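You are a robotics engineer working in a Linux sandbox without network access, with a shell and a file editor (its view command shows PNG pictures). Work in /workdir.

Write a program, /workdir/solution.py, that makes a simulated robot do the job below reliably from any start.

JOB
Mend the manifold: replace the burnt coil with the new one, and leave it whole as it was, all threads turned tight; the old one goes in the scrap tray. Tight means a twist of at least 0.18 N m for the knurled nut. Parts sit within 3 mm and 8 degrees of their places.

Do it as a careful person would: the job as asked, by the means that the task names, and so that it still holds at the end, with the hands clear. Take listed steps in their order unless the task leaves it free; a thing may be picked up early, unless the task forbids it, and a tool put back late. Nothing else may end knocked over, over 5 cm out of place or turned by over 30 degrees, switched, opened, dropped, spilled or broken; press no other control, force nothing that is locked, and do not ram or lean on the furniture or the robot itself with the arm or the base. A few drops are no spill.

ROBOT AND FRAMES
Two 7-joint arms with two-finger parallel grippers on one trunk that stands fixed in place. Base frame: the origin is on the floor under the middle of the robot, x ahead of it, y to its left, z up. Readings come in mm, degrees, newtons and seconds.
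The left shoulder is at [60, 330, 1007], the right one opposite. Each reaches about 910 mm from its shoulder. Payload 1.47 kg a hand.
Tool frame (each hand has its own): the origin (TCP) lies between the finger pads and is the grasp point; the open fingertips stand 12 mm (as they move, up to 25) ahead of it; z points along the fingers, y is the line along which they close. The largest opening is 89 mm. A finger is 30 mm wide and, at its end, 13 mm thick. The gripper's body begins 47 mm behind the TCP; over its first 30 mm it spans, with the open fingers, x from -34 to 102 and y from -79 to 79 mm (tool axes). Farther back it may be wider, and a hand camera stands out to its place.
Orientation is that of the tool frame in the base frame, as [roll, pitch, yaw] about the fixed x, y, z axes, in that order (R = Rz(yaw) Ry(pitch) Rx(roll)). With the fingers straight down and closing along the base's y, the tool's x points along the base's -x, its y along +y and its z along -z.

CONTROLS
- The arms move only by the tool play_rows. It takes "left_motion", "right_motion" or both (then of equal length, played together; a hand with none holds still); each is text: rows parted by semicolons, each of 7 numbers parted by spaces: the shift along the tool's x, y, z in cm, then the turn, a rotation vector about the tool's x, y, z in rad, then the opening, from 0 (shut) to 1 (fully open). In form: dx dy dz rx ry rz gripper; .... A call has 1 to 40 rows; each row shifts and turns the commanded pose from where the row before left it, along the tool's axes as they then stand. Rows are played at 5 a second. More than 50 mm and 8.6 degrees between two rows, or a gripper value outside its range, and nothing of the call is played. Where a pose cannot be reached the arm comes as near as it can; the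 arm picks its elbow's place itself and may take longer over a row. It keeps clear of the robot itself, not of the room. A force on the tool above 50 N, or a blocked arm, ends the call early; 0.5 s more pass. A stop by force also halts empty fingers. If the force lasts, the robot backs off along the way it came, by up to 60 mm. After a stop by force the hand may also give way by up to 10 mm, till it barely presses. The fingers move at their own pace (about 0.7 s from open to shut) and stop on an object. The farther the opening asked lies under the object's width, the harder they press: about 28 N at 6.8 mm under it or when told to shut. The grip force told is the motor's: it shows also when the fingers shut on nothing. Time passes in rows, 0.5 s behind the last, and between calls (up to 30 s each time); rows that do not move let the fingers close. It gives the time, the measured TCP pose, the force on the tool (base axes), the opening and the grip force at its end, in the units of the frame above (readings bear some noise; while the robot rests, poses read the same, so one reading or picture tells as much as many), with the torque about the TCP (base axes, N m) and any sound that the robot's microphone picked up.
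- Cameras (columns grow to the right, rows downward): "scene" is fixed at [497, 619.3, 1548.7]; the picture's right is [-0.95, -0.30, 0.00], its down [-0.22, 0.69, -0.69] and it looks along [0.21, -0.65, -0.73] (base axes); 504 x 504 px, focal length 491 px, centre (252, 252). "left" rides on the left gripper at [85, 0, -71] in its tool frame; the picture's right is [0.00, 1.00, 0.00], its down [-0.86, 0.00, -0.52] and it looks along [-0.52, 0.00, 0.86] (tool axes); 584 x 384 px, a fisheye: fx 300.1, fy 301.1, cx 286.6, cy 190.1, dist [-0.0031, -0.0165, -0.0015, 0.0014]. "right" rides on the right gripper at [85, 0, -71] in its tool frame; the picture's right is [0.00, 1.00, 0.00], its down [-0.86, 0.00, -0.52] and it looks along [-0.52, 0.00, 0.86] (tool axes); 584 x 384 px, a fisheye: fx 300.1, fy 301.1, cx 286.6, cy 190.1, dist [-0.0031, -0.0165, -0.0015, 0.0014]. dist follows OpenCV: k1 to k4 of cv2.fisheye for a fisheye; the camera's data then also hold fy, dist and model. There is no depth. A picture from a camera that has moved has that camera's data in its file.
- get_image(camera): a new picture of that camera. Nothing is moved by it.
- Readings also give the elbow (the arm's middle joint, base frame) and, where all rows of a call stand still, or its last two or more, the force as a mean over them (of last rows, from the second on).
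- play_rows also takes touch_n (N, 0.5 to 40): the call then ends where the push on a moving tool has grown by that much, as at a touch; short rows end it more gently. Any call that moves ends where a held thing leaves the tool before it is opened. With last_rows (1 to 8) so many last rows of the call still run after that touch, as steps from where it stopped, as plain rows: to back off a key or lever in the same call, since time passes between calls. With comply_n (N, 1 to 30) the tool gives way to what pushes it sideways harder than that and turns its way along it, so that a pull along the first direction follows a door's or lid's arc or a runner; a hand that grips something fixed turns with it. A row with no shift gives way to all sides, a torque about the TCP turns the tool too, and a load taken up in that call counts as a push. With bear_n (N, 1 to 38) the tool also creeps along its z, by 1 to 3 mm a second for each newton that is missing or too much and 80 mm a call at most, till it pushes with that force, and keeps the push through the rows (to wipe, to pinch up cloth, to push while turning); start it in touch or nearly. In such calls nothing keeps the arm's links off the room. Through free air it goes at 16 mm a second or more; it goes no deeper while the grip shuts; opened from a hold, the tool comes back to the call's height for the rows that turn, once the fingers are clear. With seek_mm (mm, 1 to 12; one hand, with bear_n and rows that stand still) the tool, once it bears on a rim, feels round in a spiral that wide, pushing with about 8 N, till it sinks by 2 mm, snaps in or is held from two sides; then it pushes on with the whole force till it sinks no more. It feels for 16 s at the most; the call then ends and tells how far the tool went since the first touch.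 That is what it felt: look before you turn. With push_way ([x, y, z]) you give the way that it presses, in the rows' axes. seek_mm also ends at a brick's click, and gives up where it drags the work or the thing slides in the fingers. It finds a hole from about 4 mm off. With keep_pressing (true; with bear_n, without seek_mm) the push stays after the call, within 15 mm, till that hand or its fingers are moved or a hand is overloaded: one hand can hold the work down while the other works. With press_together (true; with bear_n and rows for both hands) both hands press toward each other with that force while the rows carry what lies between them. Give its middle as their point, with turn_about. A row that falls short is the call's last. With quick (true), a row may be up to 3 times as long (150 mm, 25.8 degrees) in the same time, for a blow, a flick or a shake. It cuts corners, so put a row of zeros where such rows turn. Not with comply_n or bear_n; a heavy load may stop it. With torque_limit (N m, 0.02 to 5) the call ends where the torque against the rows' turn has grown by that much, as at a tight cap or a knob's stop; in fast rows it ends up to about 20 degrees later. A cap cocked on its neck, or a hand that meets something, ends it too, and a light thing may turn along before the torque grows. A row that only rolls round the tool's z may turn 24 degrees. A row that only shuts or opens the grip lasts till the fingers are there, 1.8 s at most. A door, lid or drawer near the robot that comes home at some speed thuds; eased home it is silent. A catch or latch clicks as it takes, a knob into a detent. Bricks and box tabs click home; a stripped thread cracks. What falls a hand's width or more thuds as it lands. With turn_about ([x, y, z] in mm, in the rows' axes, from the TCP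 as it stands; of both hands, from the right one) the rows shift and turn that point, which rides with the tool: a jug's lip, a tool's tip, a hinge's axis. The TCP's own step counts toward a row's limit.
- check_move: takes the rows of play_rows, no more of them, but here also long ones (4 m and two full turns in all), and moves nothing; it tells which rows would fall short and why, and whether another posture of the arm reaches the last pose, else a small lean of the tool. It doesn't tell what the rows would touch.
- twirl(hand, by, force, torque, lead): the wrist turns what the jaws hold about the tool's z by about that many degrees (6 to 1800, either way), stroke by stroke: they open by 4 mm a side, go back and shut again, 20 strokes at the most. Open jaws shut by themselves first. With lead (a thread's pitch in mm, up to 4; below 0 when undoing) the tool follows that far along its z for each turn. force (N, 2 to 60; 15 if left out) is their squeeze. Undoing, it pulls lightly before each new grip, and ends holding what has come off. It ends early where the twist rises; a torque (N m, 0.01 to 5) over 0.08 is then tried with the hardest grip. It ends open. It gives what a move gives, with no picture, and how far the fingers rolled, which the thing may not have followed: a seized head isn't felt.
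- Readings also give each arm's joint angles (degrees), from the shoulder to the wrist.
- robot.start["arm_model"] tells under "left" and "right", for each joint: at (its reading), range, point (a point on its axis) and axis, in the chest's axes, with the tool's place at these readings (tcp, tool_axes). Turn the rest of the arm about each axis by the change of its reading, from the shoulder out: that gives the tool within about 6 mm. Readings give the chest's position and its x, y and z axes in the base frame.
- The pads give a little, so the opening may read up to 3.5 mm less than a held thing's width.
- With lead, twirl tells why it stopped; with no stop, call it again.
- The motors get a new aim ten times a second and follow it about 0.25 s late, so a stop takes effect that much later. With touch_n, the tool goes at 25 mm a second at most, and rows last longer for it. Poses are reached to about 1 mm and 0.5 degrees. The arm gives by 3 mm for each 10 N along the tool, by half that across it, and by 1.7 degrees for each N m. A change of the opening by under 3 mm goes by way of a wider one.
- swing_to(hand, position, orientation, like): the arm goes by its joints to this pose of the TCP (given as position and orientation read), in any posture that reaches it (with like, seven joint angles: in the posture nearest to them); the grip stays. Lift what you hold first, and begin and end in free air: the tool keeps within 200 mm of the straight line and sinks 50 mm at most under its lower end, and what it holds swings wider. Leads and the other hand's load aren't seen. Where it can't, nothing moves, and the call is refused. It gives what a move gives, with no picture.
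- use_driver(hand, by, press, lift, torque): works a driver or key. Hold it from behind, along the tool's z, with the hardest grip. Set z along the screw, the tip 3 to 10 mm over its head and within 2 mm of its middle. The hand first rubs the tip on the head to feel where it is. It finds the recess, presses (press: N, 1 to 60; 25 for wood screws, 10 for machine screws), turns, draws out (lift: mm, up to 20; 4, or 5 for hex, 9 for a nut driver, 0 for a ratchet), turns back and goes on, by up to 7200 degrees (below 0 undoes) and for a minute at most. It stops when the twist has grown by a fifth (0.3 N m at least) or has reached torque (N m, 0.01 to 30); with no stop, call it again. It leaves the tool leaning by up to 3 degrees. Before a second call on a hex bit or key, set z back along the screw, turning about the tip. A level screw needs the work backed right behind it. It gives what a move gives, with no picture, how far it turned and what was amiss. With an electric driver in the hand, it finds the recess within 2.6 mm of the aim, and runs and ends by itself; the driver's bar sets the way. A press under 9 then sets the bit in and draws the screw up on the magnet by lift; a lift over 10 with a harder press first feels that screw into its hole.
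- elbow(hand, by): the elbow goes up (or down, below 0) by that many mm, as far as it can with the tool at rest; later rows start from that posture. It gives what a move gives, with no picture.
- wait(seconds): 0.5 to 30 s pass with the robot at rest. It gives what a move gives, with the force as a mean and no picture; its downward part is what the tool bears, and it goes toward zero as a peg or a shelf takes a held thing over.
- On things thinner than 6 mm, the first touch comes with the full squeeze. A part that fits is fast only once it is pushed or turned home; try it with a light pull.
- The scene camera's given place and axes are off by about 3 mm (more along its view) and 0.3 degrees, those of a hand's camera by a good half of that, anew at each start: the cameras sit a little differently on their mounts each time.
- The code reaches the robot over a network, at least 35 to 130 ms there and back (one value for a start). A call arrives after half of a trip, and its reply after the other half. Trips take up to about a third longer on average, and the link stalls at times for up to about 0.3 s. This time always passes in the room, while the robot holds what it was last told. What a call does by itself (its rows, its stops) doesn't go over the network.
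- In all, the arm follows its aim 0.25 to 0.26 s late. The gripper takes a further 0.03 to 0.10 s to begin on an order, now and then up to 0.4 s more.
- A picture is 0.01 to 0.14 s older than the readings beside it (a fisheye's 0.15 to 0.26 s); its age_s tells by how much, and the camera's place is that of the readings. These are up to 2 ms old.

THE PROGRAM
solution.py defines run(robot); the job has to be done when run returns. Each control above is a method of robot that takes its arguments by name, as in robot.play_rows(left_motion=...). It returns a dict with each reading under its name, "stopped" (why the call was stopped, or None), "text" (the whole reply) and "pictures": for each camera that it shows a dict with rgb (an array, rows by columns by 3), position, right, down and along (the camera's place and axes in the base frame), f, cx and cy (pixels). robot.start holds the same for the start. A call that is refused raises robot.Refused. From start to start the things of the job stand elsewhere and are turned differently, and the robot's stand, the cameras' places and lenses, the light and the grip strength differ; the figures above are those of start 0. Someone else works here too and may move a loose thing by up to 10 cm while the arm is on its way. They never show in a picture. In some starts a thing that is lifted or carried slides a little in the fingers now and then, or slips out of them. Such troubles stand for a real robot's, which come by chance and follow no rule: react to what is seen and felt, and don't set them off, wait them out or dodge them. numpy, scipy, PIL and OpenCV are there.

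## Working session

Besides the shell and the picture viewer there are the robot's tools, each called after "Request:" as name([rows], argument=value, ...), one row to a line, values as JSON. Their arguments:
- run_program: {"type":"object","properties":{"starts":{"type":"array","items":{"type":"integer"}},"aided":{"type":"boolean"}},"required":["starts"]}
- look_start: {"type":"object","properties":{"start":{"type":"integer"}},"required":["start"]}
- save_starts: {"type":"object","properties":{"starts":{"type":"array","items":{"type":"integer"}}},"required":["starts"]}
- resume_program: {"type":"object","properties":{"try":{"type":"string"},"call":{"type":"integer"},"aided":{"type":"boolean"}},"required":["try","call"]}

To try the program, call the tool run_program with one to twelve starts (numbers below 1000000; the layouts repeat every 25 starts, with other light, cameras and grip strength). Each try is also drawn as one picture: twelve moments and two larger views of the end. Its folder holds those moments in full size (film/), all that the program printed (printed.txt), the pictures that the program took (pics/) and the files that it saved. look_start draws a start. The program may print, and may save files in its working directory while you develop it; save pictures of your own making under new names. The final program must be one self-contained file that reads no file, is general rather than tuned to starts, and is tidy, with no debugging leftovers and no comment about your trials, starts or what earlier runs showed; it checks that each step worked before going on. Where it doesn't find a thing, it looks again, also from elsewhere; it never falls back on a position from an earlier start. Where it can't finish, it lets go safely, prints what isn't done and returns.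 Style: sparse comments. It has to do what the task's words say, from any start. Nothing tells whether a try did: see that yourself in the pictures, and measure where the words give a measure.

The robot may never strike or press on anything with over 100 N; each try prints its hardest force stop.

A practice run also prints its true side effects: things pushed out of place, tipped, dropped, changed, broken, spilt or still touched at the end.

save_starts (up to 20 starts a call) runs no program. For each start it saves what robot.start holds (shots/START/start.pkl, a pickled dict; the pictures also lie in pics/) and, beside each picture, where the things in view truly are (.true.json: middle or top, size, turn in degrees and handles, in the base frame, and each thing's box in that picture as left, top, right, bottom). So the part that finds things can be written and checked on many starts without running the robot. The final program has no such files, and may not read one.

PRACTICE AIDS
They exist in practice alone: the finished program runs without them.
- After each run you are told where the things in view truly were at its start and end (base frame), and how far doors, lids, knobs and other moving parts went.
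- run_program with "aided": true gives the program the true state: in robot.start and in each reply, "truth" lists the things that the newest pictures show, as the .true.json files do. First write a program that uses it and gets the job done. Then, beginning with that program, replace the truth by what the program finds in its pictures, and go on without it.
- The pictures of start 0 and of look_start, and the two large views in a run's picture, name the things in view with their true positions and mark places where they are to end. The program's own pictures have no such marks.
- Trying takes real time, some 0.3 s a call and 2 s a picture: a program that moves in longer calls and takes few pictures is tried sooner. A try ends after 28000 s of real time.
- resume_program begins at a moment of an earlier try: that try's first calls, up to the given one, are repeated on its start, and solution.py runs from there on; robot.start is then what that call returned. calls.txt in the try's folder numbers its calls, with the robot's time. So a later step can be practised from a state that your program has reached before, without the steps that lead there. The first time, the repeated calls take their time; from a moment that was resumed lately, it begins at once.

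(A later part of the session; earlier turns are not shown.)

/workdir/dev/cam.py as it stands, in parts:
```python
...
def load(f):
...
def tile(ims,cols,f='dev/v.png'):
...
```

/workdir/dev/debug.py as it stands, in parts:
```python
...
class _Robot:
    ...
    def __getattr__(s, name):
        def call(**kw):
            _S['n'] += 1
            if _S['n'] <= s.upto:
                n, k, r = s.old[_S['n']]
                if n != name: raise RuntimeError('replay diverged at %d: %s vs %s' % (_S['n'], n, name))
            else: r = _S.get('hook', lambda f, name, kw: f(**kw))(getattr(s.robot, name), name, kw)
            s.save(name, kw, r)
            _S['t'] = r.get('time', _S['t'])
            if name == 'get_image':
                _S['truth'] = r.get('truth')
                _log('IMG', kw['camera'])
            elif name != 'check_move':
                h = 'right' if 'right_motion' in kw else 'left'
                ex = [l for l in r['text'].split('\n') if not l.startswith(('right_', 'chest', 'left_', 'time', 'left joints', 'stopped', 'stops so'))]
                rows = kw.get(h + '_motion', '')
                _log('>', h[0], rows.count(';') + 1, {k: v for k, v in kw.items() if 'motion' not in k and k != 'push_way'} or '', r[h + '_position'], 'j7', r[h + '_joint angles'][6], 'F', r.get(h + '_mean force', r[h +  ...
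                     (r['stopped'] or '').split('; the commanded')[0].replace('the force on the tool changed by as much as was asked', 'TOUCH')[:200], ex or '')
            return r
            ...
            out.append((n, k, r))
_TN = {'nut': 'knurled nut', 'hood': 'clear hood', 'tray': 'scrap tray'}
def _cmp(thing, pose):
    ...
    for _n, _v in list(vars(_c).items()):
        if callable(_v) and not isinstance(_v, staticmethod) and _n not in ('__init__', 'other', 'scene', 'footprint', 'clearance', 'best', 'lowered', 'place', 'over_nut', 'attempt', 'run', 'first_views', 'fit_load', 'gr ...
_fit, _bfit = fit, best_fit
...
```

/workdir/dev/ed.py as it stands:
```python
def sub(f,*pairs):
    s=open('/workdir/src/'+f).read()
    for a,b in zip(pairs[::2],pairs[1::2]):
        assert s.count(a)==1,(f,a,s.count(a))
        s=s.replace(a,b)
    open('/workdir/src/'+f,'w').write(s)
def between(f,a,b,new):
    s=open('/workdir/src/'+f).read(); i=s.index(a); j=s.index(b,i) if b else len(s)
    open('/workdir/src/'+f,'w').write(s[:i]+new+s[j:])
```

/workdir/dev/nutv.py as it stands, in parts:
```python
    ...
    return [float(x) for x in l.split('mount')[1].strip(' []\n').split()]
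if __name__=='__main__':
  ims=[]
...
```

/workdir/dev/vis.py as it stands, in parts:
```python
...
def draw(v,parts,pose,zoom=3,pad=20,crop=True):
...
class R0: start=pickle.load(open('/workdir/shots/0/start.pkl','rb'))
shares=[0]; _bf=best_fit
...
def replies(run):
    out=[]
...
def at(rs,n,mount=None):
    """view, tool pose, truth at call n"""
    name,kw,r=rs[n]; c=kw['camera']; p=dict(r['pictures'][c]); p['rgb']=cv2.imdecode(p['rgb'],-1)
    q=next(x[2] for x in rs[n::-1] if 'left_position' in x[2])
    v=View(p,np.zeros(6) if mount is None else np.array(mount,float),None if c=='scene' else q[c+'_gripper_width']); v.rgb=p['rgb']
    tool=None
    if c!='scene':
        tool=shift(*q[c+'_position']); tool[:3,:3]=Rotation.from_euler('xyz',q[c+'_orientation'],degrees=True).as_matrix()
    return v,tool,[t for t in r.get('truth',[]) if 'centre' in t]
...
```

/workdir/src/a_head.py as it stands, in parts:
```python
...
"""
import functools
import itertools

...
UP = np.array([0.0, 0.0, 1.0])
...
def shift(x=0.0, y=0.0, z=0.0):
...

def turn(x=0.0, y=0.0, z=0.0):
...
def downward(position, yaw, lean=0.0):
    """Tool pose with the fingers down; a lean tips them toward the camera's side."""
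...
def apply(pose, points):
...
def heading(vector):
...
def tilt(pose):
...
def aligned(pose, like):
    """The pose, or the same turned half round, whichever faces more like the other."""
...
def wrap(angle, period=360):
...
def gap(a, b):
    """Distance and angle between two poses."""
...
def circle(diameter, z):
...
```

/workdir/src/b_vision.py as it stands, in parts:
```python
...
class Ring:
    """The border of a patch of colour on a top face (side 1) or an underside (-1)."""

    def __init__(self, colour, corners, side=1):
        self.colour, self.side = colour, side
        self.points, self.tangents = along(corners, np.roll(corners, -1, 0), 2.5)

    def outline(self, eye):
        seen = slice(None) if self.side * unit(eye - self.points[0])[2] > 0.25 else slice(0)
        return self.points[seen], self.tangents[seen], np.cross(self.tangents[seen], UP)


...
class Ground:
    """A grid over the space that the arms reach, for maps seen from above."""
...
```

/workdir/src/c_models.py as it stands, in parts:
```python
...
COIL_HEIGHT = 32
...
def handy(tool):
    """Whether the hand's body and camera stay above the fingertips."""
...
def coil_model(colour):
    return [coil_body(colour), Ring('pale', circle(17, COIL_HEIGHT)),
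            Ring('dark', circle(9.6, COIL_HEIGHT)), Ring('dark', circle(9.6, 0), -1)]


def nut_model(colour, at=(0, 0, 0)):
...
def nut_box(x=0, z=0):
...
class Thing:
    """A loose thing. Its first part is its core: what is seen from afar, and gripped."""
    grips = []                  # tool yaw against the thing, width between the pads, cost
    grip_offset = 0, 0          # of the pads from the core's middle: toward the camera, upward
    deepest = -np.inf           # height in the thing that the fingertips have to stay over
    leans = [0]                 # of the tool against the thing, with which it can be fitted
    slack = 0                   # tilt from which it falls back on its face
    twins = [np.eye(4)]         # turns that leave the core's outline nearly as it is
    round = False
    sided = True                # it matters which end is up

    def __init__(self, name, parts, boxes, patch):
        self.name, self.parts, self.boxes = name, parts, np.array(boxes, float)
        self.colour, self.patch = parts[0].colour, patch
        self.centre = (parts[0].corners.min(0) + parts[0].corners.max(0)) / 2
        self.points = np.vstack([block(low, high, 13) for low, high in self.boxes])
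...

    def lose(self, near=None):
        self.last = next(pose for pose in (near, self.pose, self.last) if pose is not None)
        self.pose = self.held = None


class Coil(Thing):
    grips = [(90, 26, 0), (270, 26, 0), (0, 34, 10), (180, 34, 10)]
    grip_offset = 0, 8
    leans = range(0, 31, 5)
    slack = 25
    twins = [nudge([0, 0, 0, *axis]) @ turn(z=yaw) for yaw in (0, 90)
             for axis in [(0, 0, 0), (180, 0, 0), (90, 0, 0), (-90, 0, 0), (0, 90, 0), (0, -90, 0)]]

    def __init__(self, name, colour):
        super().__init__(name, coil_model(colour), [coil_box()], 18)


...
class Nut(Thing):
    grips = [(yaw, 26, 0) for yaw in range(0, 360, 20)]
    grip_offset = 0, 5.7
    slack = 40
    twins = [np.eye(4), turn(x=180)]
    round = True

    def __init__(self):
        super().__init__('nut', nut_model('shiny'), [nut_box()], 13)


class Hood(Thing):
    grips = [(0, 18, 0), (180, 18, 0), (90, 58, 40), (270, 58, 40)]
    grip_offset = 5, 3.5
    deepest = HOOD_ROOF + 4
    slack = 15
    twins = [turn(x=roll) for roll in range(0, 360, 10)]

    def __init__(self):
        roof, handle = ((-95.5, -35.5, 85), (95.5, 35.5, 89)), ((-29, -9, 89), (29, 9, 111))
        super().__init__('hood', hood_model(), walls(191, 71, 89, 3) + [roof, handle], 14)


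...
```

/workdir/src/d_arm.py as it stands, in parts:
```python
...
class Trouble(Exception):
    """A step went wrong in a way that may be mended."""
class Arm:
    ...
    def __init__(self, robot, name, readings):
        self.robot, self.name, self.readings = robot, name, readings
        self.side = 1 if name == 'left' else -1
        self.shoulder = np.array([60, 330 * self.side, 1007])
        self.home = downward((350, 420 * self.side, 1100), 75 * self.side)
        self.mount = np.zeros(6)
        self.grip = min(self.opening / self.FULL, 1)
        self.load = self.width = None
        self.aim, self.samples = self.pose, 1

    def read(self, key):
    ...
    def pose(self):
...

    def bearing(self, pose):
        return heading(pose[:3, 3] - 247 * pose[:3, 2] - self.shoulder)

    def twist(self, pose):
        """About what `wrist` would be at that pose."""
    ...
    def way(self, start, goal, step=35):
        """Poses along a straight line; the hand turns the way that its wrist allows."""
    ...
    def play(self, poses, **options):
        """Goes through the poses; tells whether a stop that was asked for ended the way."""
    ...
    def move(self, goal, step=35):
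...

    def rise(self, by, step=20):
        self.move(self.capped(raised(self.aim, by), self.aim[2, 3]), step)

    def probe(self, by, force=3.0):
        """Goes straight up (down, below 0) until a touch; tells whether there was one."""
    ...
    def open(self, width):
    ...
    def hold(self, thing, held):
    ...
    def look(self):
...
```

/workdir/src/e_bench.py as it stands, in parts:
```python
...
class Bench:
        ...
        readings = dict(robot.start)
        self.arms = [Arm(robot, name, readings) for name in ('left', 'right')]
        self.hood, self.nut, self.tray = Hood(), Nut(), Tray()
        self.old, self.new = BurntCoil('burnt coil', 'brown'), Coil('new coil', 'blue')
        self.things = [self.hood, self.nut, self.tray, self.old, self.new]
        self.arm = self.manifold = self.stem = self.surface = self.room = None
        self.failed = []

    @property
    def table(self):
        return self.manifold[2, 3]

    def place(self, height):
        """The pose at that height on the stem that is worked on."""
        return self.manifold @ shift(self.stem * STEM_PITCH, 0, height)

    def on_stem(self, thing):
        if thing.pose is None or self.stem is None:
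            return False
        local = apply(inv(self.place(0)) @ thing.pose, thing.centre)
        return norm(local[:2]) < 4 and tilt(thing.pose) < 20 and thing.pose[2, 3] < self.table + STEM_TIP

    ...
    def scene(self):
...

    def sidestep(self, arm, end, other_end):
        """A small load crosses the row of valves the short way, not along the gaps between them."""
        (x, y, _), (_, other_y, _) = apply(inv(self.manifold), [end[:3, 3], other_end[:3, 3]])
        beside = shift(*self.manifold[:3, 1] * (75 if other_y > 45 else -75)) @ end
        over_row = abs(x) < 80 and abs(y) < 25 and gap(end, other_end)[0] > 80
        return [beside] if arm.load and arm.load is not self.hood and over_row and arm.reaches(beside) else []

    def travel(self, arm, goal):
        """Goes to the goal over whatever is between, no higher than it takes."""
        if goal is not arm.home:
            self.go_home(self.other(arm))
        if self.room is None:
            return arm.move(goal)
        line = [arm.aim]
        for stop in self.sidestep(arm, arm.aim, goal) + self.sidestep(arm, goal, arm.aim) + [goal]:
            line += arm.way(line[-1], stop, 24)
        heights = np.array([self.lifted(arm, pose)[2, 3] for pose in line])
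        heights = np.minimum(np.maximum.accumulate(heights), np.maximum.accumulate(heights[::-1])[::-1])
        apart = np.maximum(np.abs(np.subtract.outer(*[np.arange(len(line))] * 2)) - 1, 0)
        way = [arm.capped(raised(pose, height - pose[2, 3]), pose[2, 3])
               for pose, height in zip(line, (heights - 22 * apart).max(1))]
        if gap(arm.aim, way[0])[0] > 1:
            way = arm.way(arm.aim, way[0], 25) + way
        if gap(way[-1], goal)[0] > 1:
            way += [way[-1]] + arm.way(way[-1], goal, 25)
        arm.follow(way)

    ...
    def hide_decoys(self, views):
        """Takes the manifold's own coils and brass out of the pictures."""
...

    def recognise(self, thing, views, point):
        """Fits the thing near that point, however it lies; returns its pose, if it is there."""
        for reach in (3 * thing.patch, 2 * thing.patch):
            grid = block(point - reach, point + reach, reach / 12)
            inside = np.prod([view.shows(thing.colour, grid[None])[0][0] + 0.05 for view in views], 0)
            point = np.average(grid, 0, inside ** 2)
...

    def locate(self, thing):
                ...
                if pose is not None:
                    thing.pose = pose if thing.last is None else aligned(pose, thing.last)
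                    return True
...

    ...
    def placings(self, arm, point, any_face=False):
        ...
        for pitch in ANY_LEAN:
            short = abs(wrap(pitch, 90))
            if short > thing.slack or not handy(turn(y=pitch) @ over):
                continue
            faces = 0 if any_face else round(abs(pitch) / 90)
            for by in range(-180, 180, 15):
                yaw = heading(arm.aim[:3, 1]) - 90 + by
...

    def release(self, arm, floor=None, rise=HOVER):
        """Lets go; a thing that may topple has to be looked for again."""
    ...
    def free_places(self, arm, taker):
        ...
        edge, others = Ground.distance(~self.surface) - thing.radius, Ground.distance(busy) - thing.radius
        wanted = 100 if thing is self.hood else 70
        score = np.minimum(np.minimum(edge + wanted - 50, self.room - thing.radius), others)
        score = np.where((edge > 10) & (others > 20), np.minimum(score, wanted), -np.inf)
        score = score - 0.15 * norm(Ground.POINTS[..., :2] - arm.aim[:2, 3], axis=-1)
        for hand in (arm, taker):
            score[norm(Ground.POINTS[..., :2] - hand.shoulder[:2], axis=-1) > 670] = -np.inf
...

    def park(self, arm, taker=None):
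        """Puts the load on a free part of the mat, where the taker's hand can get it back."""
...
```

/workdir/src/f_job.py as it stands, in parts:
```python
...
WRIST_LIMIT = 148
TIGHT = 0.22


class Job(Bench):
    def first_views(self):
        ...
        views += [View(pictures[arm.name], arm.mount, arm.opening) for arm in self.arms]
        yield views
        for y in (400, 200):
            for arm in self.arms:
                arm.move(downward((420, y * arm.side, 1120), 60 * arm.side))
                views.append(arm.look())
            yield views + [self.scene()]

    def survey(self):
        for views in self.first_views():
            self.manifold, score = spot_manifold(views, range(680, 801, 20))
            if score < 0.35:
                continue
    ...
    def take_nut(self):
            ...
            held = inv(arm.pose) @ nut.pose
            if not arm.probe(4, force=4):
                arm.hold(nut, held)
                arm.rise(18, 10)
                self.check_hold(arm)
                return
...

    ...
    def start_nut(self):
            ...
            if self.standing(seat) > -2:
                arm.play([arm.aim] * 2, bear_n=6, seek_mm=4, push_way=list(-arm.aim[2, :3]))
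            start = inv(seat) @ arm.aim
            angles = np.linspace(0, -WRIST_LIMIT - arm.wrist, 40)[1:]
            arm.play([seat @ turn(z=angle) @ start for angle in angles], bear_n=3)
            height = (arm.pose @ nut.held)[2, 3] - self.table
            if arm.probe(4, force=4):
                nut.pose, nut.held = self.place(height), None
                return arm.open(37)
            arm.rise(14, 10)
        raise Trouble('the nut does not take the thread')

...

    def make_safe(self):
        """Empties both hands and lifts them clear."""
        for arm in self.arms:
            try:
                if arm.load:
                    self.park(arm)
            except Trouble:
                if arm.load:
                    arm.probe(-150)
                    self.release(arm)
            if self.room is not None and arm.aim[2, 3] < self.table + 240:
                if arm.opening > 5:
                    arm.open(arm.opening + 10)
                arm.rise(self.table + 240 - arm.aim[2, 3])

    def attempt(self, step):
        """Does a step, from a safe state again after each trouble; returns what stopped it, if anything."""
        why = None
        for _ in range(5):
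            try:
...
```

```bash
cd /workdir && cat dev/py; cat > dev/tmp2.py <<'E'
exec(open('/workdir/dev/ed.py').read())
sub('b_vision.py','''    """The border of a patch of colour on a top face (side 1) or an underside (-1)."""

    def __init__(self, colour, corners, side=1):
        self.colour, self.side = colour, side
''','''    """The border of a patch of colour, or of a gap in it, on a top face (side 1) or an underside."""

    def __init__(self, colour, corners, side=1, filled=True):
        self.colour, self.side, self.normal = colour, side, UP if filled else -UP
''','np.cross(self.tangents[seen], UP)','np.cross(self.tangents[seen], self.normal)')
sub('c_models.py',"Ring('pale', circle(17, COIL_HEIGHT)),","Ring(colour, circle(17, COIL_HEIGHT), filled=False),")
E
python3 dev/tmp2.py
cat > dev/t9.py <<'E'
exec(open('/workdir/dev/vis.py').read())
import sys,os
def cases(run):
    out=[]
    with open(f'/workdir/runs/{run}/cases.pkl','rb') as h:
        while True:
            try: out.append(pickle.load(h))
            except EOFError: return out
def bench(c):
    b=Job(R0); b.manifold=c['M']; b.stem=c['stem']; b.surface=np.unpackbits(c['surface'])[:Ground.POINTS[...,0].size].reshape(Ground.POINTS.shape[:2]).astype(bool)
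    for t in b.things: t.pose=c['poses'][t.name]
    return b
TN={'nut': 'knurled nut', 'hood': 'clear hood', 'tray': 'scrap tray'}
if __name__=='__main__':
  ims=[]
  for run in sys.argv[2:]:
    rs=replies(run); seen=[]
    for c in cases(run):
        if c['kind']!='recognise' or sys.argv[1] not in c['thing']: continue
        b=bench(c); th=next(t for t in b.things if t.name==c['thing'])
        vs=[at(rs,n,m) for n,m in c['views']]; views=b.hide_decoys([v[0] for v in vs])
        ts=[t for v in vs for t in v[2] if t['name']==TN.get(th.name,th.name)]
        t=min(ts,key=lambda t:norm(np.array(t['centre'])-c['args'][0])) if ts else None
        key=t and (tuple(np.round(t['centre'])),tuple(c['args'][0]))
        if key in seen: continue
        seen.append(key)
        p=b.recognise(th,views,c['args'][0])
        print(run,c['views'][0][0],th.name,t and (t['centre'],t['tilt']),'->',None if p is None else (apply(p,th.centre).round(1),round(tilt(p),1)),shares[-2:])
        if p is not None: ims+= [cv2.resize(draw(v,th.parts,p,4,8),(200,200)) for v in views[:2]]
  tile(ims,8)
E
ls runs | tail -12; dev/py dev/t9.py coil 020_start9 020_start7 020_start0 020_start4
```

```text
#!/bin/bash
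PYTHONPATH=/workdir/dev:$PYTHONPATH exec python3 "$@"
017_start4
017_start47
017_start49
017_start5
017_start9
018_start7
019_start0
019_start7
020_start0
020_start4
020_start7
020_start9
020_start9 229 burnt coil ([611.0, -186.0, 760.0], 180) -> (array([ 610.8, -183.4,  758.3]), np.float64(177.2)) [0.46, '0.86*0.87']
020_start9 264 new coil ([583.0, -79.0, 757.0], 90) -> (array([583.5, -79.3, 756.6]), np.float64(89.8)) [0.8, '0.91*0.91']
020_start9 298 new coil ([533.0, -39.0, 756.0], 180) -> (array([533.2, -38.6, 755.5]), np.float64(179.8)) [1.0, '1.00*0.82']
020_start9 332 new coil ([536.0, -47.0, 757.0], 90) -> (array([535.6, -47.5, 756.5]), np.float64(89.8)) [0.77, '0.91*0.96']
020_start9 366 new coil ([533.0, -41.0, 756.0], 180) -> (array([533.4, -40.6, 755.5]), np.float64(179.8)) [1.0, '1.00*0.82']
020_start9 400 new coil ([536.0, -48.0, 757.0], 90) -> (array([536. , -47.8, 756.3]), np.float64(89.9)) [0.8, '0.91*0.96']
020_start9 434 new coil ([534.0, -44.0, 756.0], 180) -> (array([534.5, -43.7, 755.5]), np.float64(179.6)) [1.0, '1.00*0.82']
020_start9 468 new coil ([537.0, -48.0, 757.0], 90) -> (array([536.8, -47.7, 756.5]), np.float64(89.9)) [0.75, '0.91*0.96']
020_start9 502 new coil ([535.0, -43.0, 756.0], 180) -> (array([534.9, -43.5, 755.7]), np.float64(179.8)) [0.99, '1.00*0.82']
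020_start9 536 new coil ([537.0, -47.0, 757.0], 90) -> (array([537.4, -46.9, 756.5]), np.float64(89.8)) [0.78, '0.91*0.97']
020_start9 570 new coil None -> (array([535. , -43.7, 755.4]), np.float64(179.8)) [0.99, '1.00*0.82']
020_start9 606 new coil ([537.0, -46.0, 757.0], 90) -> (array([536.9, -46. , 756.2]), np.float64(90.0)) [0.78, '0.91*0.96']
020_start9 708 new coil ([537.0, -48.0, 756.0], 0) -> (array([537.5, -47.7, 755.5]), np.float64(0.0)) [1.0, '0.97*0.80']
020_start9 742 new coil ([536.0, -48.0, 757.0], 90) -> (array([535.8, -48.4, 756.5]), np.float64(90.1)) [0.96, '0.92*0.89']
020_start9 776 new coil ([536.0, -47.0, 756.0], 180) -> (array([536.5, -47. , 755.6]), np.float64(179.8)) [1.0, '1.00*0.82']
020_start9 810 new coil ([536.0, -49.0, 757.0], 90) -> (array([536.5, -48.7, 756.1]), np.float64(90.0)) [0.79, '0.91*0.97']
020_start7 198 burnt coil ([185.0, 440.0, 13.0], 90) -> None [0.07, '0.00*0.61']
020_start7 208 burnt coil None -> None [0.16, '0.00*0.17']
020_start7 892 new coil ([675.0, 100.0, 815.0], 0) -> (array([674.5, 100.7, 814.8]), np.float64(0.0)) [0.94, '0.79*0.99']
020_start7 929 new coil ([538.0, 101.0, 757.0], 90) -> (array([537.7, 100.9, 756.6]), np.float64(90.1)) [0.92, '0.91*0.77']
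020_start0 162 burnt coil ([634.0, 73.0, 756.0], 0) -> (array([633.2,  73. , 755.5]), np.float64(179.1)) [0.91, '0.91*0.98']
020_start0 207 burnt coil ([603.0, -97.0, 760.0], 0) -> (array([603. , -97.6, 759.3]), np.float64(176.6)) [0.67, '0.60*0.54']
```

```bash
cd /workdir && cat > dev/joints.py <<'E'
exec(open('/workdir/dev/vis.py').read())
import sys
for run in sys.argv[1:]:
    rs=replies(run)
    for h in ('left','right'):
        J=[(n,r[h+'_joint angles'],r[h+'_position']) for n,(_,_,r) in enumerate(rs) if h+'_joint angles' in r]
        a=np.array([j for _,j,_ in J]); print(run,h,'min',a.min(0).round(),'max',a.max(0).round())
        for (n,j,p),(m,k,q) in zip(J,J[1:]):
            if abs(k[0]-j[0])>60 or abs(k[2]-j[2])>60: print('   ',m,np.round(j),np.round(p),'->',np.round(k),np.round(q))
E
dev/py dev/joints.py 020_start0 020_start4 020_start7 020_start9 | cut -c1-220 | head -50
```

```text
020_start0 left min [   1.  -61.  -60.   30.  -38.   18. -148.] max [ 65.  65.  22. 125.  52. 108. 149.]
020_start0 right min [   1.  -43.  -32.   48.  -21.   47. -151.] max [ 39.  62.  10. 125.  15.  94.  14.]
020_start4 left min [  39.  -75. -160.   33.  -79.   70. -149.] max [176.  73. -39. 126.  69. 101. 150.]
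    202 [ 52.  63. -66.  52.  54.  89.  95.] [678.  49. 919.] -> [ 133.   37. -160.  126.   12.   90. -136.] [ 350.  417. 1098.]
020_start4 right min [  19.  -51.  -56.   34.  -30.   79. -139.] max [ 81.  68. -36. 124.  50.  99.  87.]
020_start7 left min [ -40.  -47.  -63.   31.  -27.  -31. -159.] max [ 87.  71.  57. 133.  99.  97. 149.]
    943 [ -34.   38.   51.  129.   99.   19. -159.] [533. 112. 773.] -> [ 30.  40.   2.  87. -16.  75. -28.] [542.  98. 805.]
020_start7 right min [  26.  -60. -160.   68.  -43.   80. -140.] max [162.  43. -20. 125.  36. 107. 113.]
    477 [ 63. -60. -41. 122. -37. 107. -78.] [ 351. -419. 1100.] -> [ 152.  -48. -113.   68.  -43.   89.  -60.] [ 677. -228.  989.]
020_start9 left min [ -37.  -53.  -90.   33.  -54.   -9. -157.] max [ 87.  71.  68. 142. 115. 109. 149.]
    482 [ 48.  62.  -8.  52.  -6.  87. -32.] [538. -53. 778.] -> [ -18.   44.   57.  119.   72.    5. -128.] [532. -29. 803.]
    516 [-30.  66.  62. 126.   6.  -9. -84.] [532. -33. 772.] -> [ 41.  62.   7.  47. -19.  93. -28.] [539. -57. 806.]
    550 [ 35.  57.  14.  62. -23.  81. -25.] [539. -52. 778.] -> [-33.  62.  64. 128.  -1.  -7. -75.] [531. -29. 803.]
    584 [-30.  68.  56. 124. -31.  -9. -51.] [532. -32. 772.] -> [ 33.  63.  25.  48. -33.  95. -23.] [540. -56. 806.]
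    620 [ 27.  59.  28.  63. -34.  83. -19.] [538. -51. 777.] -> [-33.  64.  59. 126. -32.  -6. -48.] [532. -30. 802.]
    654 [-31.  69.  54. 121. -49.  -7. -35.] [533. -31. 772.] -> [ 30.  66.  35.  46. -42.  98. -21.] [540. -57. 807.]
    688 [-30.  68.  55. 122. -41.  -8. -42.] [535. -35. 772.] -> [ 32.  64.  30.  48. -37.  96. -22.] [539. -57. 805.]
    722 [-29.  67.  55. 123. -33.  -9. -49.] [535. -36. 771.] -> [ 33.  63.  26.  48. -34.  95. -23.] [538. -57. 806.]
    756 [-30.  67.  57. 124. -24.  -9. -56.] [534. -36. 774.] -> [ 36.  64.  21.  47. -30.  95. -24.] [539. -58. 805.]
    790 [-26.  60.  56. 124. -11.  -6. -62.] [534. -37. 773.] -> [ 38.  63.  16.  47. -26.  95. -26.] [539. -58. 808.]
    824 [ 35.  63.  19.  52. -29.  90. -23.] [538. -54. 777.] -> [-30.  57.  59. 126. -16.  -4. -57.] [533. -29. 802.]
    858 [-30.  67.  55. 123. -39.  -8. -43.] [532. -31. 772.] -> [ 32.  65.  29.  46. -37.  97. -22.] [540. -58. 806.]
020_start9 right min [   9.  -40.  -44.   96.  -17.   50. -140.] max [ 58.  34.  -4. 125.  25.  92.  95.]
```

```bash
cd /workdir && cat > dev/tmp2.py <<'E'
exec(open('/workdir/dev/ed.py').read())
# 2: no sidestep
between('e_bench.py','    def sidestep(','    def travel(','')
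sub('e_bench.py','''        line = [arm.aim]
        for stop in self.sidestep(arm, arm.aim, goal) + self.sidestep(arm, goal, arm.aim) + [goal]:
            line += arm.way(line[-1], stop, 24)
''','''        line = [arm.aim] + arm.way(arm.aim, goal, 24)
''',
'''        wanted = 100 if thing is self.hood else 70
        score = np.minimum(np.minimum(edge + wanted - 50, self.room - thing.radius), others)
        score = np.where((edge > 10) & (others > 20), np.minimum(score, wanted), -np.inf)
        score = score - 0.15 * norm(Ground.POINTS[..., :2] - arm.aim[:2, 3], axis=-1)
''','''        wanted = 130 if thing is self.hood else 55
        score = np.minimum(np.minimum(self.room - thing.radius, others), wanted)
        score = np.where((edge > 10) & (others > 20), score, -np.inf)
        score += 1.5 * np.minimum(edge, 40) + 0.3 * np.minimum(edge, 180)
        score -= 0.15 * norm(Ground.POINTS[..., :2] - arm.aim[:2, 3], axis=-1)
''',
# 3: slack from the shape
'''            short = abs(wrap(pitch, 90))
            if short > thing.slack or not handy(turn(y=pitch) @ over):
                continue
''','''            short = abs(wrap(pitch, 90))
            width, _, height = np.ptp(apply(turn(y=pitch - wrap(pitch, 90)) @ over @ thing.held, thing.points), axis=0)
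            if short > 0.6 * heading((height, width)) or not handy(turn(y=pitch) @ over):
                continue
''',
"thing.pose = pose if thing.last is None else aligned(pose, thing.last)","thing.pose = pose if thing.last is None else thing.as_last(pose)")
sub('c_models.py',"    slack = 0                   # tilt from which it falls back on its face\n","",
"    slack = 25\n","","    slack = 40\n","","    slack = 15\n","",
'''    def lose(self, near=None):''','''    def as_last(self, pose):
        """Of the poses that look like that one, the nearest to the last known."""
        return aligned(pose, self.last)

    def lose(self, near=None):''',
'''        super().__init__('nut', nut_model('shiny'), [nut_box()], 13)
''','''        super().__init__('nut', nut_model('shiny'), [nut_box()], 13)
        self.points = self.parts[0].corners

    def flipped(self, pose):
        return pose @ shift(*self.centre) @ turn(x=180) @ shift(*-self.centre)

    def as_last(self, pose):
        return pose if pose[:3, 2] @ self.last[:3, 2] > -0.3 else self.flipped(pose)
''')
sub('f_job.py','''            if not arm.probe(4, force=4):
                arm.hold(nut, held)
                arm.rise(18, 10)
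''','''            if not arm.probe(PULL, force=4):
                arm.hold(nut, held)
                arm.rise(22 - PULL, 10)
''','TIGHT = 0.22\n','TIGHT = 0.22\nPULL = 10           # lift by which a thread that holds is sure to be felt\n',
'''                arm.play([arm.aim] * 2, bear_n=6, seek_mm=4, push_way=list(-arm.aim[2, :3]))
''','''                arm.play([arm.aim] * 2, bear_n=6, seek_mm=4, push_way=list(-arm.aim[2, :3]))
            if (arm.pose @ nut.held)[2, 3] < seat[2, 3] - 9:
                arm.rise(26, 10)
                arm.hold(nut, nut.flipped(nut.held))
                raise Trouble('the nut slides over the thread: it is the wrong way up')
''',
'''            if arm.probe(4, force=4):
                nut.pose, nut.held = self.place(height), None
                return arm.open(37)
            arm.rise(14, 10)
''','''            if arm.probe(PULL, force=4):
                nut.pose, nut.held = self.place(height), None
                return arm.open(37)
            arm.rise(22 - PULL, 10)
''',
# 5: homes
'''        yield views
        for y in (400, 200):
            for arm in self.arms:
                arm.move(downward((420, y * arm.side, 1120), 60 * arm.side))
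                views.append(arm.look())
            yield views + [self.scene()]
''','''        for arm in self.arms:
            arm.swing_home()
        yield views
        yield views + [arm.look() for arm in self.arms] + [self.scene()]
        for arm in self.arms:
            self.travel(arm, downward((560, 120 * arm.side, 1100), 180))
            views.append(arm.look())
            yield views
''',
'''    def make_safe(self):
        """Empties both hands and lifts them clear."""
        for arm in self.arms:
            try:
                if arm.load:
                    self.park(arm)
            except Trouble:
                if arm.load:
                    arm.probe(-150)
                    self.release(arm)
            if self.room is not None and arm.aim[2, 3] < self.table + 240:
                if arm.opening > 5:
                    arm.open(arm.opening + 10)
                arm.rise(self.table + 240 - arm.aim[2, 3])
''','''    def make_safe(self):
        """Empties both hands and lifts them clear."""
        for arm in self.arms:
            with contextlib.suppress(Trouble):
                if arm.load:
                    self.park(arm)
            if arm.load:
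                arm.probe(-150)
                self.release(arm)
            with contextlib.suppress(Trouble):
                if self.room is not None and arm.aim[2, 3] < self.table + 240:
                    if arm.opening > 5:
                        arm.open(arm.opening + 10)
                    arm.rise(self.table + 240 - arm.aim[2, 3])
            if arm.contorted and self.room is not None:
                with contextlib.suppress(Trouble):
                    self.travel(arm, downward((380, 420 * arm.side, 1100), 180))
                arm.swing_home()
''')
sub('a_head.py','import functools\n','import contextlib\nimport functools\n')
sub('d_arm.py',"self.home = downward((350, 420 * self.side, 1100), 75 * self.side)","self.home = downward((560, 580 * self.side, 1070), -90 * self.side)",
'''    def bearing(self, pose):''','''    @property
    def contorted(self):
        angles = self.read('joint angles')
        return max(abs(angles[0]), abs(angles[2])) > 125

    def bearing(self, pose):''',
'''    def rise(self, by, step=20):''','''    def swing_home(self):
        """Goes home by the joints, into the plain posture with the elbow up."""
        like = [-self.side * self.bearing(self.home), 30, 0, 80, 0, 80, self.side * self.twist(self.home)]
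        orientation = Rotation.from_matrix(self.home[:3, :3]).as_euler('xyz', degrees=True)
        with contextlib.suppress(self.robot.Refused):
            self.readings.update(self.robot.swing_to(hand=self.name, position=self.home[:3, 3].tolist(),
                                                     orientation=orientation.tolist(), like=like))
        self.aim, self.samples = self.pose, 1
        if gap(self.aim, self.home)[0] > 30:
            self.move(self.home)

    def rise(self, by, step=20):''')
E
python3 dev/tmp2.py && sed -i "s/, 'sidestep')/)/" dev/debug.py && dev/build
```

```text
1703 solution.py
```

Request:
run_program(starts=[0,4,5,16], aided=true)

```text
start 0: the program ran to its end; ended at 617 s after 370 calls; force stops 0; side effects: none; picture: runs/021_start0/film.png
truly, at the start (base frame, mm): coil middle [725.0, 208.0, 812.0], turned -90.0 degrees; new coil middle [578.0, 136.0, 756.0], turned -35.0 degrees; coil middle [725.0, 92.0, 812.0], turned -90.0 degrees; clear hood middle [725.0, 150.0, 819.0], turned -90.0 degrees; knurled nut middle [725.0, 208.0, 834.0], turned -90.0 degrees; knurled nut middle [725.0, 150.0, 834.0], turned -90.0 degrees; knurled nut middle [725.0, 92.0, 834.0], turned -90.0 degrees; burnt coil middle [725.0, 150.0, 812.0], turned -90.0 degrees; scrap tray top [603.0, -95.0, 744.0], turned -91.0 degrees; scrap tray middle [603.0, -95.0, 757.0], turned -91.0 degrees
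truly, at the end (base frame, mm): coil middle [725.0, 208.0, 812.0], turned -90.0 degrees; new coil middle [725.0, 150.0, 812.0], turned -92.0 degrees; coil middle [725.0, 92.0, 812.0], turned -90.0 degrees; clear hood middle [725.0, 150.0, 819.0], turned -90.0 degrees; knurled nut middle [725.0, 208.0, 834.0], turned -90.0 degrees; knurled nut middle [725.0, 150.0, 834.0], turned 9.0 degrees; knurled nut middle [725.0, 92.0, 834.0], turned -90.0 degrees; burnt coil middle [602.0, -99.0, 760.0], turned 180.0 degrees; scrap tray top [603.0, -95.0, 744.0], turned -91.0 degrees
135 225s TROUBLE the fingers missed the new coil
  found new coil (611.3 54.9 739.7 y156.3 t0.0) ERR [-0.68 -0.15 -0.25] yaw -0.7 tilt 0.0/0
264 439s TROUBLE the nut does not take the thread
The manifold is mended.
calls 370 time 617 cpu 43

start 4: the program ran to its end; ended at 530 s after 325 calls; force stops 0; side effects: none; picture: runs/021_start4/film.png
truly, at the start (base frame, mm): coil middle [675.0, 108.0, 812.0], turned -90.0 degrees; new coil middle [577.0, -2.0, 756.0], turned 166.0 degrees; coil middle [675.0, -8.0, 812.0], turned -90.0 degrees; clear hood middle [675.0, 50.0, 819.0], turned -90.0 degrees; knurled nut middle [675.0, 108.0, 834.0], turned -90.0 degrees; knurled nut middle [675.0, 50.0, 834.0], turned -90.0 degrees; knurled nut middle [675.0, -8.0, 834.0], turned -90.0 degrees; burnt coil middle [675.0, 50.0, 812.0], turned -90.0 degrees; scrap tray top [721.0, -255.0, 744.0], turned -73.0 degrees; scrap tray middle [721.0, -255.0, 757.0], turned -73.0 degrees
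truly, at the end (base frame, mm): coil middle [675.0, 108.0, 812.0], turned -90.0 degrees; new coil middle [675.0, 50.0, 812.0], turned 87.0 degrees; coil middle [675.0, -8.0, 812.0], turned -90.0 degrees; clear hood middle [675.0, 51.0, 819.0], turned -90.0 degrees; knurled nut middle [675.0, 108.0, 834.0], turned -90.0 degrees; knurled nut middle [675.0, 50.0, 834.0], turned -130.0 degrees; knurled nut middle [675.0, -8.0, 834.0], turned -90.0 degrees; burnt coil middle [721.0, -260.0, 760.0], turned -77.0 degrees; scrap tray top [721.0, -255.0, 744.0], turned -73.0 degrees
218 359s TROUBLE the nut does not take the thread
The manifold is mended.
calls 325 time 530 cpu 39

start 5: the program ran to its end; ended at 487 s after 309 calls; force stops 0; side effects: none; picture: runs/021_start5/film.png
truly, at the start (base frame, mm): coil middle [675.0, 108.0, 812.0], turned -90.0 degrees; new coil middle [542.0, 93.0, 756.0], turned 98.0 degrees; coil middle [675.0, -8.0, 812.0], turned -90.0 degrees; clear hood middle [675.0, 50.0, 819.0], turned -90.0 degrees; knurled nut middle [675.0, 108.0, 834.0], turned -90.0 degrees; knurled nut middle [675.0, 50.0, 834.0], turned -90.0 degrees; knurled nut middle [675.0, -8.0, 834.0], turned -90.0 degrees; burnt coil middle [675.0, 50.0, 812.0], turned -90.0 degrees; scrap tray top [685.0, -224.0, 744.0], turned -120.0 degrees; scrap tray middle [685.0, -224.0, 757.0], turned -120.0 degrees
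truly, at the end (base frame, mm): coil middle [675.0, 108.0, 812.0], turned -90.0 degrees; new coil middle [675.0, 50.0, 812.0], turned 87.0 degrees; coil middle [675.0, -8.0, 812.0], turned -90.0 degrees; clear hood middle [676.0, 50.0, 819.0], turned -90.0 degrees; knurled nut middle [675.0, 108.0, 834.0], turned -90.0 degrees; knurled nut middle [675.0, 50.0, 834.0], turned -160.0 degrees; knurled nut middle [675.0, -8.0, 834.0], turned -90.0 degrees; burnt coil middle [688.0, -222.0, 760.0], turned -105.0 degrees; scrap tray top [685.0, -224.0, 744.0], turned -120.0 degrees
117 194s TROUBLE the burnt coil slipped out of the fingers
  found burnt coil (579.3 -84.6 771.5 y-102.4 t179.0) ERR [-1.   -0.59 -0.55] yaw -0.4 tilt 179.0/0
  found burnt coil (688.8 -221.6 774.9 y-108.6 t179.6) ERR [ 0.85  0.31 -1.06] yaw -3.6 tilt 179.6/0
The manifold is mended.
calls 309 time 487 cpu 45

start 16: the program ran to its end; ended at 401 s after 255 calls; force stops 0; side effects: none; picture: runs/021_start16/film.png
truly, at the start (base frame, mm): coil middle [725.0, 308.0, 812.0], turned -90.0 degrees; new coil middle [835.0, 241.0, 756.0], turned -69.0 degrees; coil middle [725.0, 192.0, 812.0], turned -90.0 degrees; clear hood middle [725.0, 250.0, 819.0], turned -90.0 degrees; knurled nut middle [725.0, 308.0, 834.0], turned -90.0 degrees; knurled nut middle [725.0, 250.0, 834.0], turned -90.0 degrees; knurled nut middle [725.0, 192.0, 834.0], turned -90.0 degrees; burnt coil middle [725.0, 250.0, 812.0], turned -90.0 degrees; scrap tray top [604.0, 310.0, 744.0], turned -78.0 degrees; scrap tray middle [604.0, 310.0, 757.0], turned -78.0 degrees
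truly, at the end (base frame, mm): coil middle [725.0, 308.0, 812.0], turned -90.0 degrees; new coil middle [725.0, 250.0, 812.0], turned -93.0 degrees; coil middle [725.0, 192.0, 812.0], turned -90.0 degrees; clear hood middle [726.0, 250.0, 819.0], turned -90.0 degrees; knurled nut middle [725.0, 308.0, 834.0], turned -90.0 degrees; knurled nut middle [725.0, 250.0, 834.0], turned -151.0 degrees; knurled nut middle [725.0, 192.0, 834.0], turned -90.0 degrees; burnt coil middle [601.0, 312.0, 760.0], turned -150.0 degrees; scrap tray top [604.0, 310.0, 744.0], turned -78.0 degrees; scrap tray middle [604.0, 310.0, 757.0], turned -78.0 degrees
The manifold is mended.
calls 255 time 401 cpu 29
```

```bash
cd /workdir && W=190 dev/lg 021_start4 190 240 all | grep -v 'fit (' | head -70; echo; W=190 dev/lg 021_start0 120 137 all | grep -v 'fit ('
```

```text
 190 303.7 > l 1 [673.5,51.2,882.7] j7 137.3 F [0.1,-0.2,-0.7] tz -0.02 w 25.3 27.9 
 191 305.6 > l 7 {touch_n: 3.0} [673.9,52.4,865.1] j7 136.9 F [0.0,0.7,0.7] tz -0.01 w 25.3 27.7 @7 TOUCH 
 192 306.4 > l 1 [674.0,52.4,865.1] j7 136.9 F [-0.18,-0.41,0.3] tz -0.02 w 25.3 28.2 
 193 306.4 = check_hold 0 nut held (2.5 0.5 -29.1 y140.0 t0.3) ERR [ 2.64 -2.44 -3.19] yaw 0.0 tilt 0.2/1
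 194 315.0 > l 39 {bear_n: 3} [673.4,48.6,864.9] j7 -130.0 F [-1.0,1.3,1.8] tz -0.01 w 25.3 27.6 
 195 316.1 > l 3 {touch_n: 4} [673.9,48.8,874.0] j7 -130.3 F [-0.2,-0.5,-1.2] tz -0.01 w 25.3 27.7 
 196 317.1 > l 2 [673.4,49.4,886.6] j7 -130.5 F [-0.8,-0.5,-0.4] tz 0.02 w 25.3 28.1 
 197 320.5 > l 13 [673.4,49.6,886.4] j7 131.2 F [0.3,-0.1,-0.5] tz 0.01 w 25.3 27.8 
 197 320.5 present (675.3 50.1 839.7 y72.6 t0.0) 14
 198 322.1 > l 5 [675.9,51.2,881.3] j7 130.9 F [-0.5,-0.7,0.3] tz 0.06 w 25.3 28.2 
 199 322.8 > l 1 [675.7,51.5,881.0] j7 130.9 F [0.15,0.02,-0.57] tz -0.01 w 25.3 27.6 
 200 322.8 = check_hold 0 nut held (2.5 0.5 -29.1 y140.0 t0.3) ERR [ 2.02 -2.52 -3.29] yaw 0.0 tilt 0.4/1
 201 323.8 > l 1 [674.4,51.9,882.2] j7 130.9 F [-0.3,-0.1,-0.3] tz -0.01 w 25.3 27.9 
 202 325.7 > l 7 {touch_n: 3.0} [672.8,52.6,865.0] j7 130.7 F [0.4,0.3,1.1] tz -0.02 w 25.3 27.8 @7 TOUCH 
 203 326.5 > l 1 [673.6,52.8,865.0] j7 130.6 F [0.08,0.22,0.55] tz -0.03 w 25.3 28.3 
 204 326.5 = check_hold 0 nut held (2.5 0.5 -29.1 y140.0 t0.3) ERR [ 1.92 -3.22 -3.29] yaw 0.0 tilt 0.4/1
 205 335.1 > l 39 {bear_n: 3} [672.4,50.3,865.1] j7 -129.8 F [-0.1,-0.2,2.9] tz -0.04 w 25.3 27.5 
 206 336.3 > l 3 {touch_n: 4} [672.5,50.8,873.7] j7 -130.1 F [0.3,0.3,-0.4] tz -0.01 w 25.3 28.0 
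 207 337.3 > l 2 [672.6,50.7,885.6] j7 -130.4 F [0.6,0.5,-0.1] tz -0.03 w 25.3 27.8 
 208 340.4 > l 13 [671.5,50.3,885.7] j7 131.4 F [0.3,-0.2,-0.7] tz -0.02 w 25.3 27.7 
 208 340.4 present (675.3 50.1 839.7 y72.5 t0.0) 14
 209 342.0 > l 5 [674.4,49.9,882.8] j7 131.3 F [0.1,0.3,0.3] tz 0.02 w 25.3 27.9 
 210 342.8 > l 1 [673.9,50.8,881.4] j7 131.3 F [-0.01,0.02,-0.7] tz 0.01 w 25.3 28.0 
 211 342.8 = check_hold 0 nut held (2.5 0.5 -29.1 y140.0 t0.3) ERR [ 1.35 -3.12 -2.89] yaw 0.0 tilt 0.1/0
 212 345.1 > l 1 [673.5,51.9,881.3] j7 131.2 F [-0.3,0.0,-0.4] tz 0.0 w 25.3 27.9 
 213 347.1 > l 7 {touch_n: 3.0} [674.0,51.4,864.9] j7 131.1 F [-0.3,0.2,0.0] tz 0.01 w 25.3 27.8 @7 TOUCH 
 214 347.9 > l 1 [673.5,52.4,865.0] j7 131.0 F [0.17,0.05,0.49] tz 0.0 w 25.3 28.0 
 215 347.9 = check_hold 0 nut held (2.5 0.5 -29.1 y140.0 t0.3) ERR [ 1.94 -2.49 -3.3 ] yaw 0.0 tilt 0.2/0
 216 356.5 > l 39 {bear_n: 3} [673.5,48.7,864.9] j7 -130.3 F [0.4,0.1,2.4] tz 0.01 w 25.3 28.3 
 217 357.7 > l 3 {touch_n: 4} [673.4,49.4,875.0] j7 -130.3 F [0.3,-0.5,-1.0] tz 0.04 w 25.3 27.5 
 218 358.7 > l 2 [673.6,48.2,887.1] j7 -130.6 F [-0.7,-0.6,-0.4] tz 0.01 w 25.3 28.1 
 218 358.7 TROUBLE the nut does not take the thread
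 218 358.7 STATE 7
 218 358.7 make_safe
 218 358.7 park left
 218 358.7 set_down left (667.3 245.7 768.1 y-121.3 t179.7) 739.65
 219 362.4 > l 14 [666.3,245.3,798.2] j7 -102.3 F [-0.1,-0.1,-0.8] tz 0.01 w 25.3 28.2 
 220 365.1 > l 13 {touch_n: 3.0} [666.6,246.2,766.0] j7 -101.7 F [-0.3,-0.7,0.0] tz -0.01 w 25.3 27.2 @10 TOUCH 
 221 365.8 > l 1 [666.6,246.2,766.0] j7 -101.7 F [0.13,0.18,0.26] tz -0.01 w 25.3 28.1 
 222 365.8 = check_hold 0 nut held (2.5 0.5 -29.1 y140.0 t0.3) ERR [ 1.21 2.6 -3.28] yaw 0.0 tilt 0.3/0
 222 365.8 release left 739.65
 223 367.0 > l 1 [665.8,245.8,766.0] j7 -101.6 F [-0.26,0.31,-0.29] tz 0.01 w 41.7 0.0 
 224 368.4 > l 4 [666.4,246.4,835.7] j7 -103.3 F [0.1,0.3,-0.3] tz 0.03 w 41.7 0.1 
 224 368.4 = set_down True 
 225 369.4 > l 1 [666.8,246.4,836.0] j7 -103.3 F [0.07,-0.24,-0.01] tz -0.03 w 51.6 0.1 
 226 371.6 > l 8 [664.9,244.1,981.0] j7 -105.7 F [-0.7,-0.1,-1.0] tz 0.03 w 51.6 0.1 
 226 371.6 fit_nut
 226 371.6 start_nut
 226 371.6 take_nut
 226 371.6 locate nut
 226 371.6 fetch left nut
 226 371.6 locate nut
 226 371.6 choose_grasp left nut
 226 371.6 = choose_grasp (left (667.2 248.6 766.8 y-101.1 t180.0) 48 True) 
 227 372.9 > l 1 [665.4,244.4,981.4] j7 -105.7 F [-0.05,0.01,-0.08] tz -0.03 w 48.6 0.0 
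 228 375.5 > l 10 [665.9,249.0,838.5] j7 -84.8 F [0.0,0.1,1.1] tz -0.04 w 48.6 0.0 
 228 375.5 sight left nut
 229 376.3 > l 1 [665.7,249.0,838.2] j7 -84.9 F [-0.15,-0.04,0.0] tz -0.02 w 48.6 0.1 
 230 376.3 = sight 2.84 nut (666.1 246.0 739.7 y-161.1 t0.0) ERR [ 0.12 -0.02 0.45] yaw 0.0 tilt 0.0/0
 230 376.3 grasp left nut (666.1 246.0 766.8 y-101.1 t180.0) 26 True
 231 377.5 > l 2 [665.9,247.1,799.4] j7 -83.8 F [0.7,-0.6,0.6] tz -0.02 w 48.6 0.1 
 232 379.8 > l 9 {touch_n: 3.0} [666.3,245.7,767.9] j7 -83.1 F [0.1,0.7,0.2] tz 0.0 w 48.6 0.0 
 232 379.8 sight left nut
 233 380.6 > l 1 [666.4,245.9,767.8] j7 -83.1 F [-0.04,0.19,0.27] tz 0.05 w 48.6 0.1 
 234 380.6 = sight 0.36 nut (666.5 246.1 739.7 y-161.1 t0.0) ERR [0.45 0.11 0.45] yaw 0.0 tilt 0.0/0
 235 382.0 > l 1 [666.4,245.9,767.8] j7 -83.1 F [-0.14,-0.12,0.08] tz -0.01 w 25.6 28.5 
 236 382.8 > l 1 [666.4,245.9,767.8] j7 -83.1 F [-0.15,-0.13,0.15] tz -0.01 w 25.6 28.4 
 238 386.9 > l 15 [674.9,49.0,884.3] j7 -69.1 F [0.4,0.7,0.0] tz -0.01 w 25.6 28.3 
 239 389.5 > l 10 [675.5,50.2,884.9] j7 134.6 F [1.1,-0.1,0.1] tz -0.02 w 25.6 27.7 
 239 389.5 present (675.3 50.1 839.7 y56.0 t0.0) 14

 120 206.0 > l 6 [604.7,-97.1,812.4] j7 38.0 F [-0.3,0.2,-1.1] tz -0.02 w 34.0 27.8 
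 121 208.7 > l 13 {touch_n: 3.0} [603.4,-97.6,782.8] j7 38.0 F [0.3,-0.4,1.2] tz -0.01 w 34.0 28.0 @10 TOUCH 
 122 209.5 > l 1 [603.4,-97.6,782.8] j7 38.0 F [-0.32,-0.27,0.46] tz -0.01 w 34.0 27.7 
 123 209.5 = check_hold 1.55 burnt coil held (-0.7 0.2 -37.5 y-0.1 t1.4) ERR [0.51 0.16 0.32] yaw -0.4 tilt 1.8/3
 123 209.5 release left 743.75
 124 212.4 > l 1 [603.8,-98.5,782.8] j7 38.0 F [0.05,0.05,0.06] tz 0.01 w 50.4 0.2 
 125 213.8 > l 4 [604.1,-97.1,851.8] j7 38.0 F [0.2,0.2,-0.8] tz 0.06 w 50.4 0.1 
 125 213.8 = set_down True 
 125 213.8 sight left tray
 126 214.7 > l 1 [604.2,-97.2,851.8] j7 38.0 F [0.23,-0.02,-0.28] tz -0.01 w 50.4 0.2 
 127 214.7 = sight 0.09 tray (601.9 -94.8 739.7 y89.2 t0.0) ERR [-1.11 0.23 0.25] yaw 0.2 tilt 0.0/0
 127 214.7 in_tray
 127 214.7 locate burnt coil
 127 214.7 locate tray
 127 214.7 = in_tray True 
 127 214.7 STATE 6
 127 214.7 insert new coil (724.6 150.3 795.7 y-90.2 t0.0)
 127 214.7 fetch left new coil
 127 214.7 locate new coil
 127 214.7 choose_grasp left new coil
 127 214.7 = choose_grasp (left (577.5 136.8 777.7 y54.6 t180.0) 48 True) 
 128 216.4 > l 1 [604.2,-97.1,851.7] j7 38.0 F [0.04,-0.18,-0.26] tz -0.03 w 48.1 0.1 
 129 219.4 > l 11 [576.9,137.7,848.5] j7 71.9 F [-0.2,0.1,-0.4] tz -0.02 w 48.1 0.1 
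 129 219.4 sight left new coil
 130 220.2 > l 1 [576.9,137.0,848.5] j7 71.9 F [0.02,-0.04,-0.34] tz -0.01 w 48.1 0.1 
 131 220.2 = sight 0.58 new coil (577.5 136.4 739.7 y145.1 t0.0) ERR [-0.54 0.36 -0.25] yaw 0.1 tilt 0.0/0
 131 220.2 grasp left new coil (577.5 136.4 777.7 y55.1 t180.0) 26 True
 132 221.7 > l 2 [577.7,135.5,810.5] j7 72.0 F [-0.8,-0.1,0.2] tz 0.02 w 48.1 0.0 
 133 224.2 > l 9 {touch_n: 3.0} [578.1,134.9,776.8] j7 71.6 F [0.1,0.6,-0.4] tz 0.0 w 48.1 0.0 
 133 224.2 sight left new coil
 134 225.0 > l 1 [578.1,135.0,777.1] j7 71.6 F [0.01,0.05,0.11] tz 0.01 w 48.1 0.2 
 135 225.0 find new coil . (577.5 136.4 739.7 y145.1 t0.0)
 135 225.0 = find None new coil 
 135 225.0 = sight inf new coil None 
 135 225.0 TROUBLE the fingers missed the new coil
 135 225.0 STATE 6
 135 225.0 make_safe
 136 227.0 > l 1 [578.1,135.0,777.0] j7 71.6 F [-0.09,-0.38,0.06] tz -0.01 w 57.9 0.1 
 137 229.8 > l 11 [577.3,135.2,978.3] j7 73.9 F [0.5,-0.9,-0.7] tz -0.01 w 57.9 0.0 
 137 229.8 insert new coil (724.6 150.3 795.7 y-90.2 t0.0)
 137 229.8 fetch left new coil
 137 229.8 locate new coil
```

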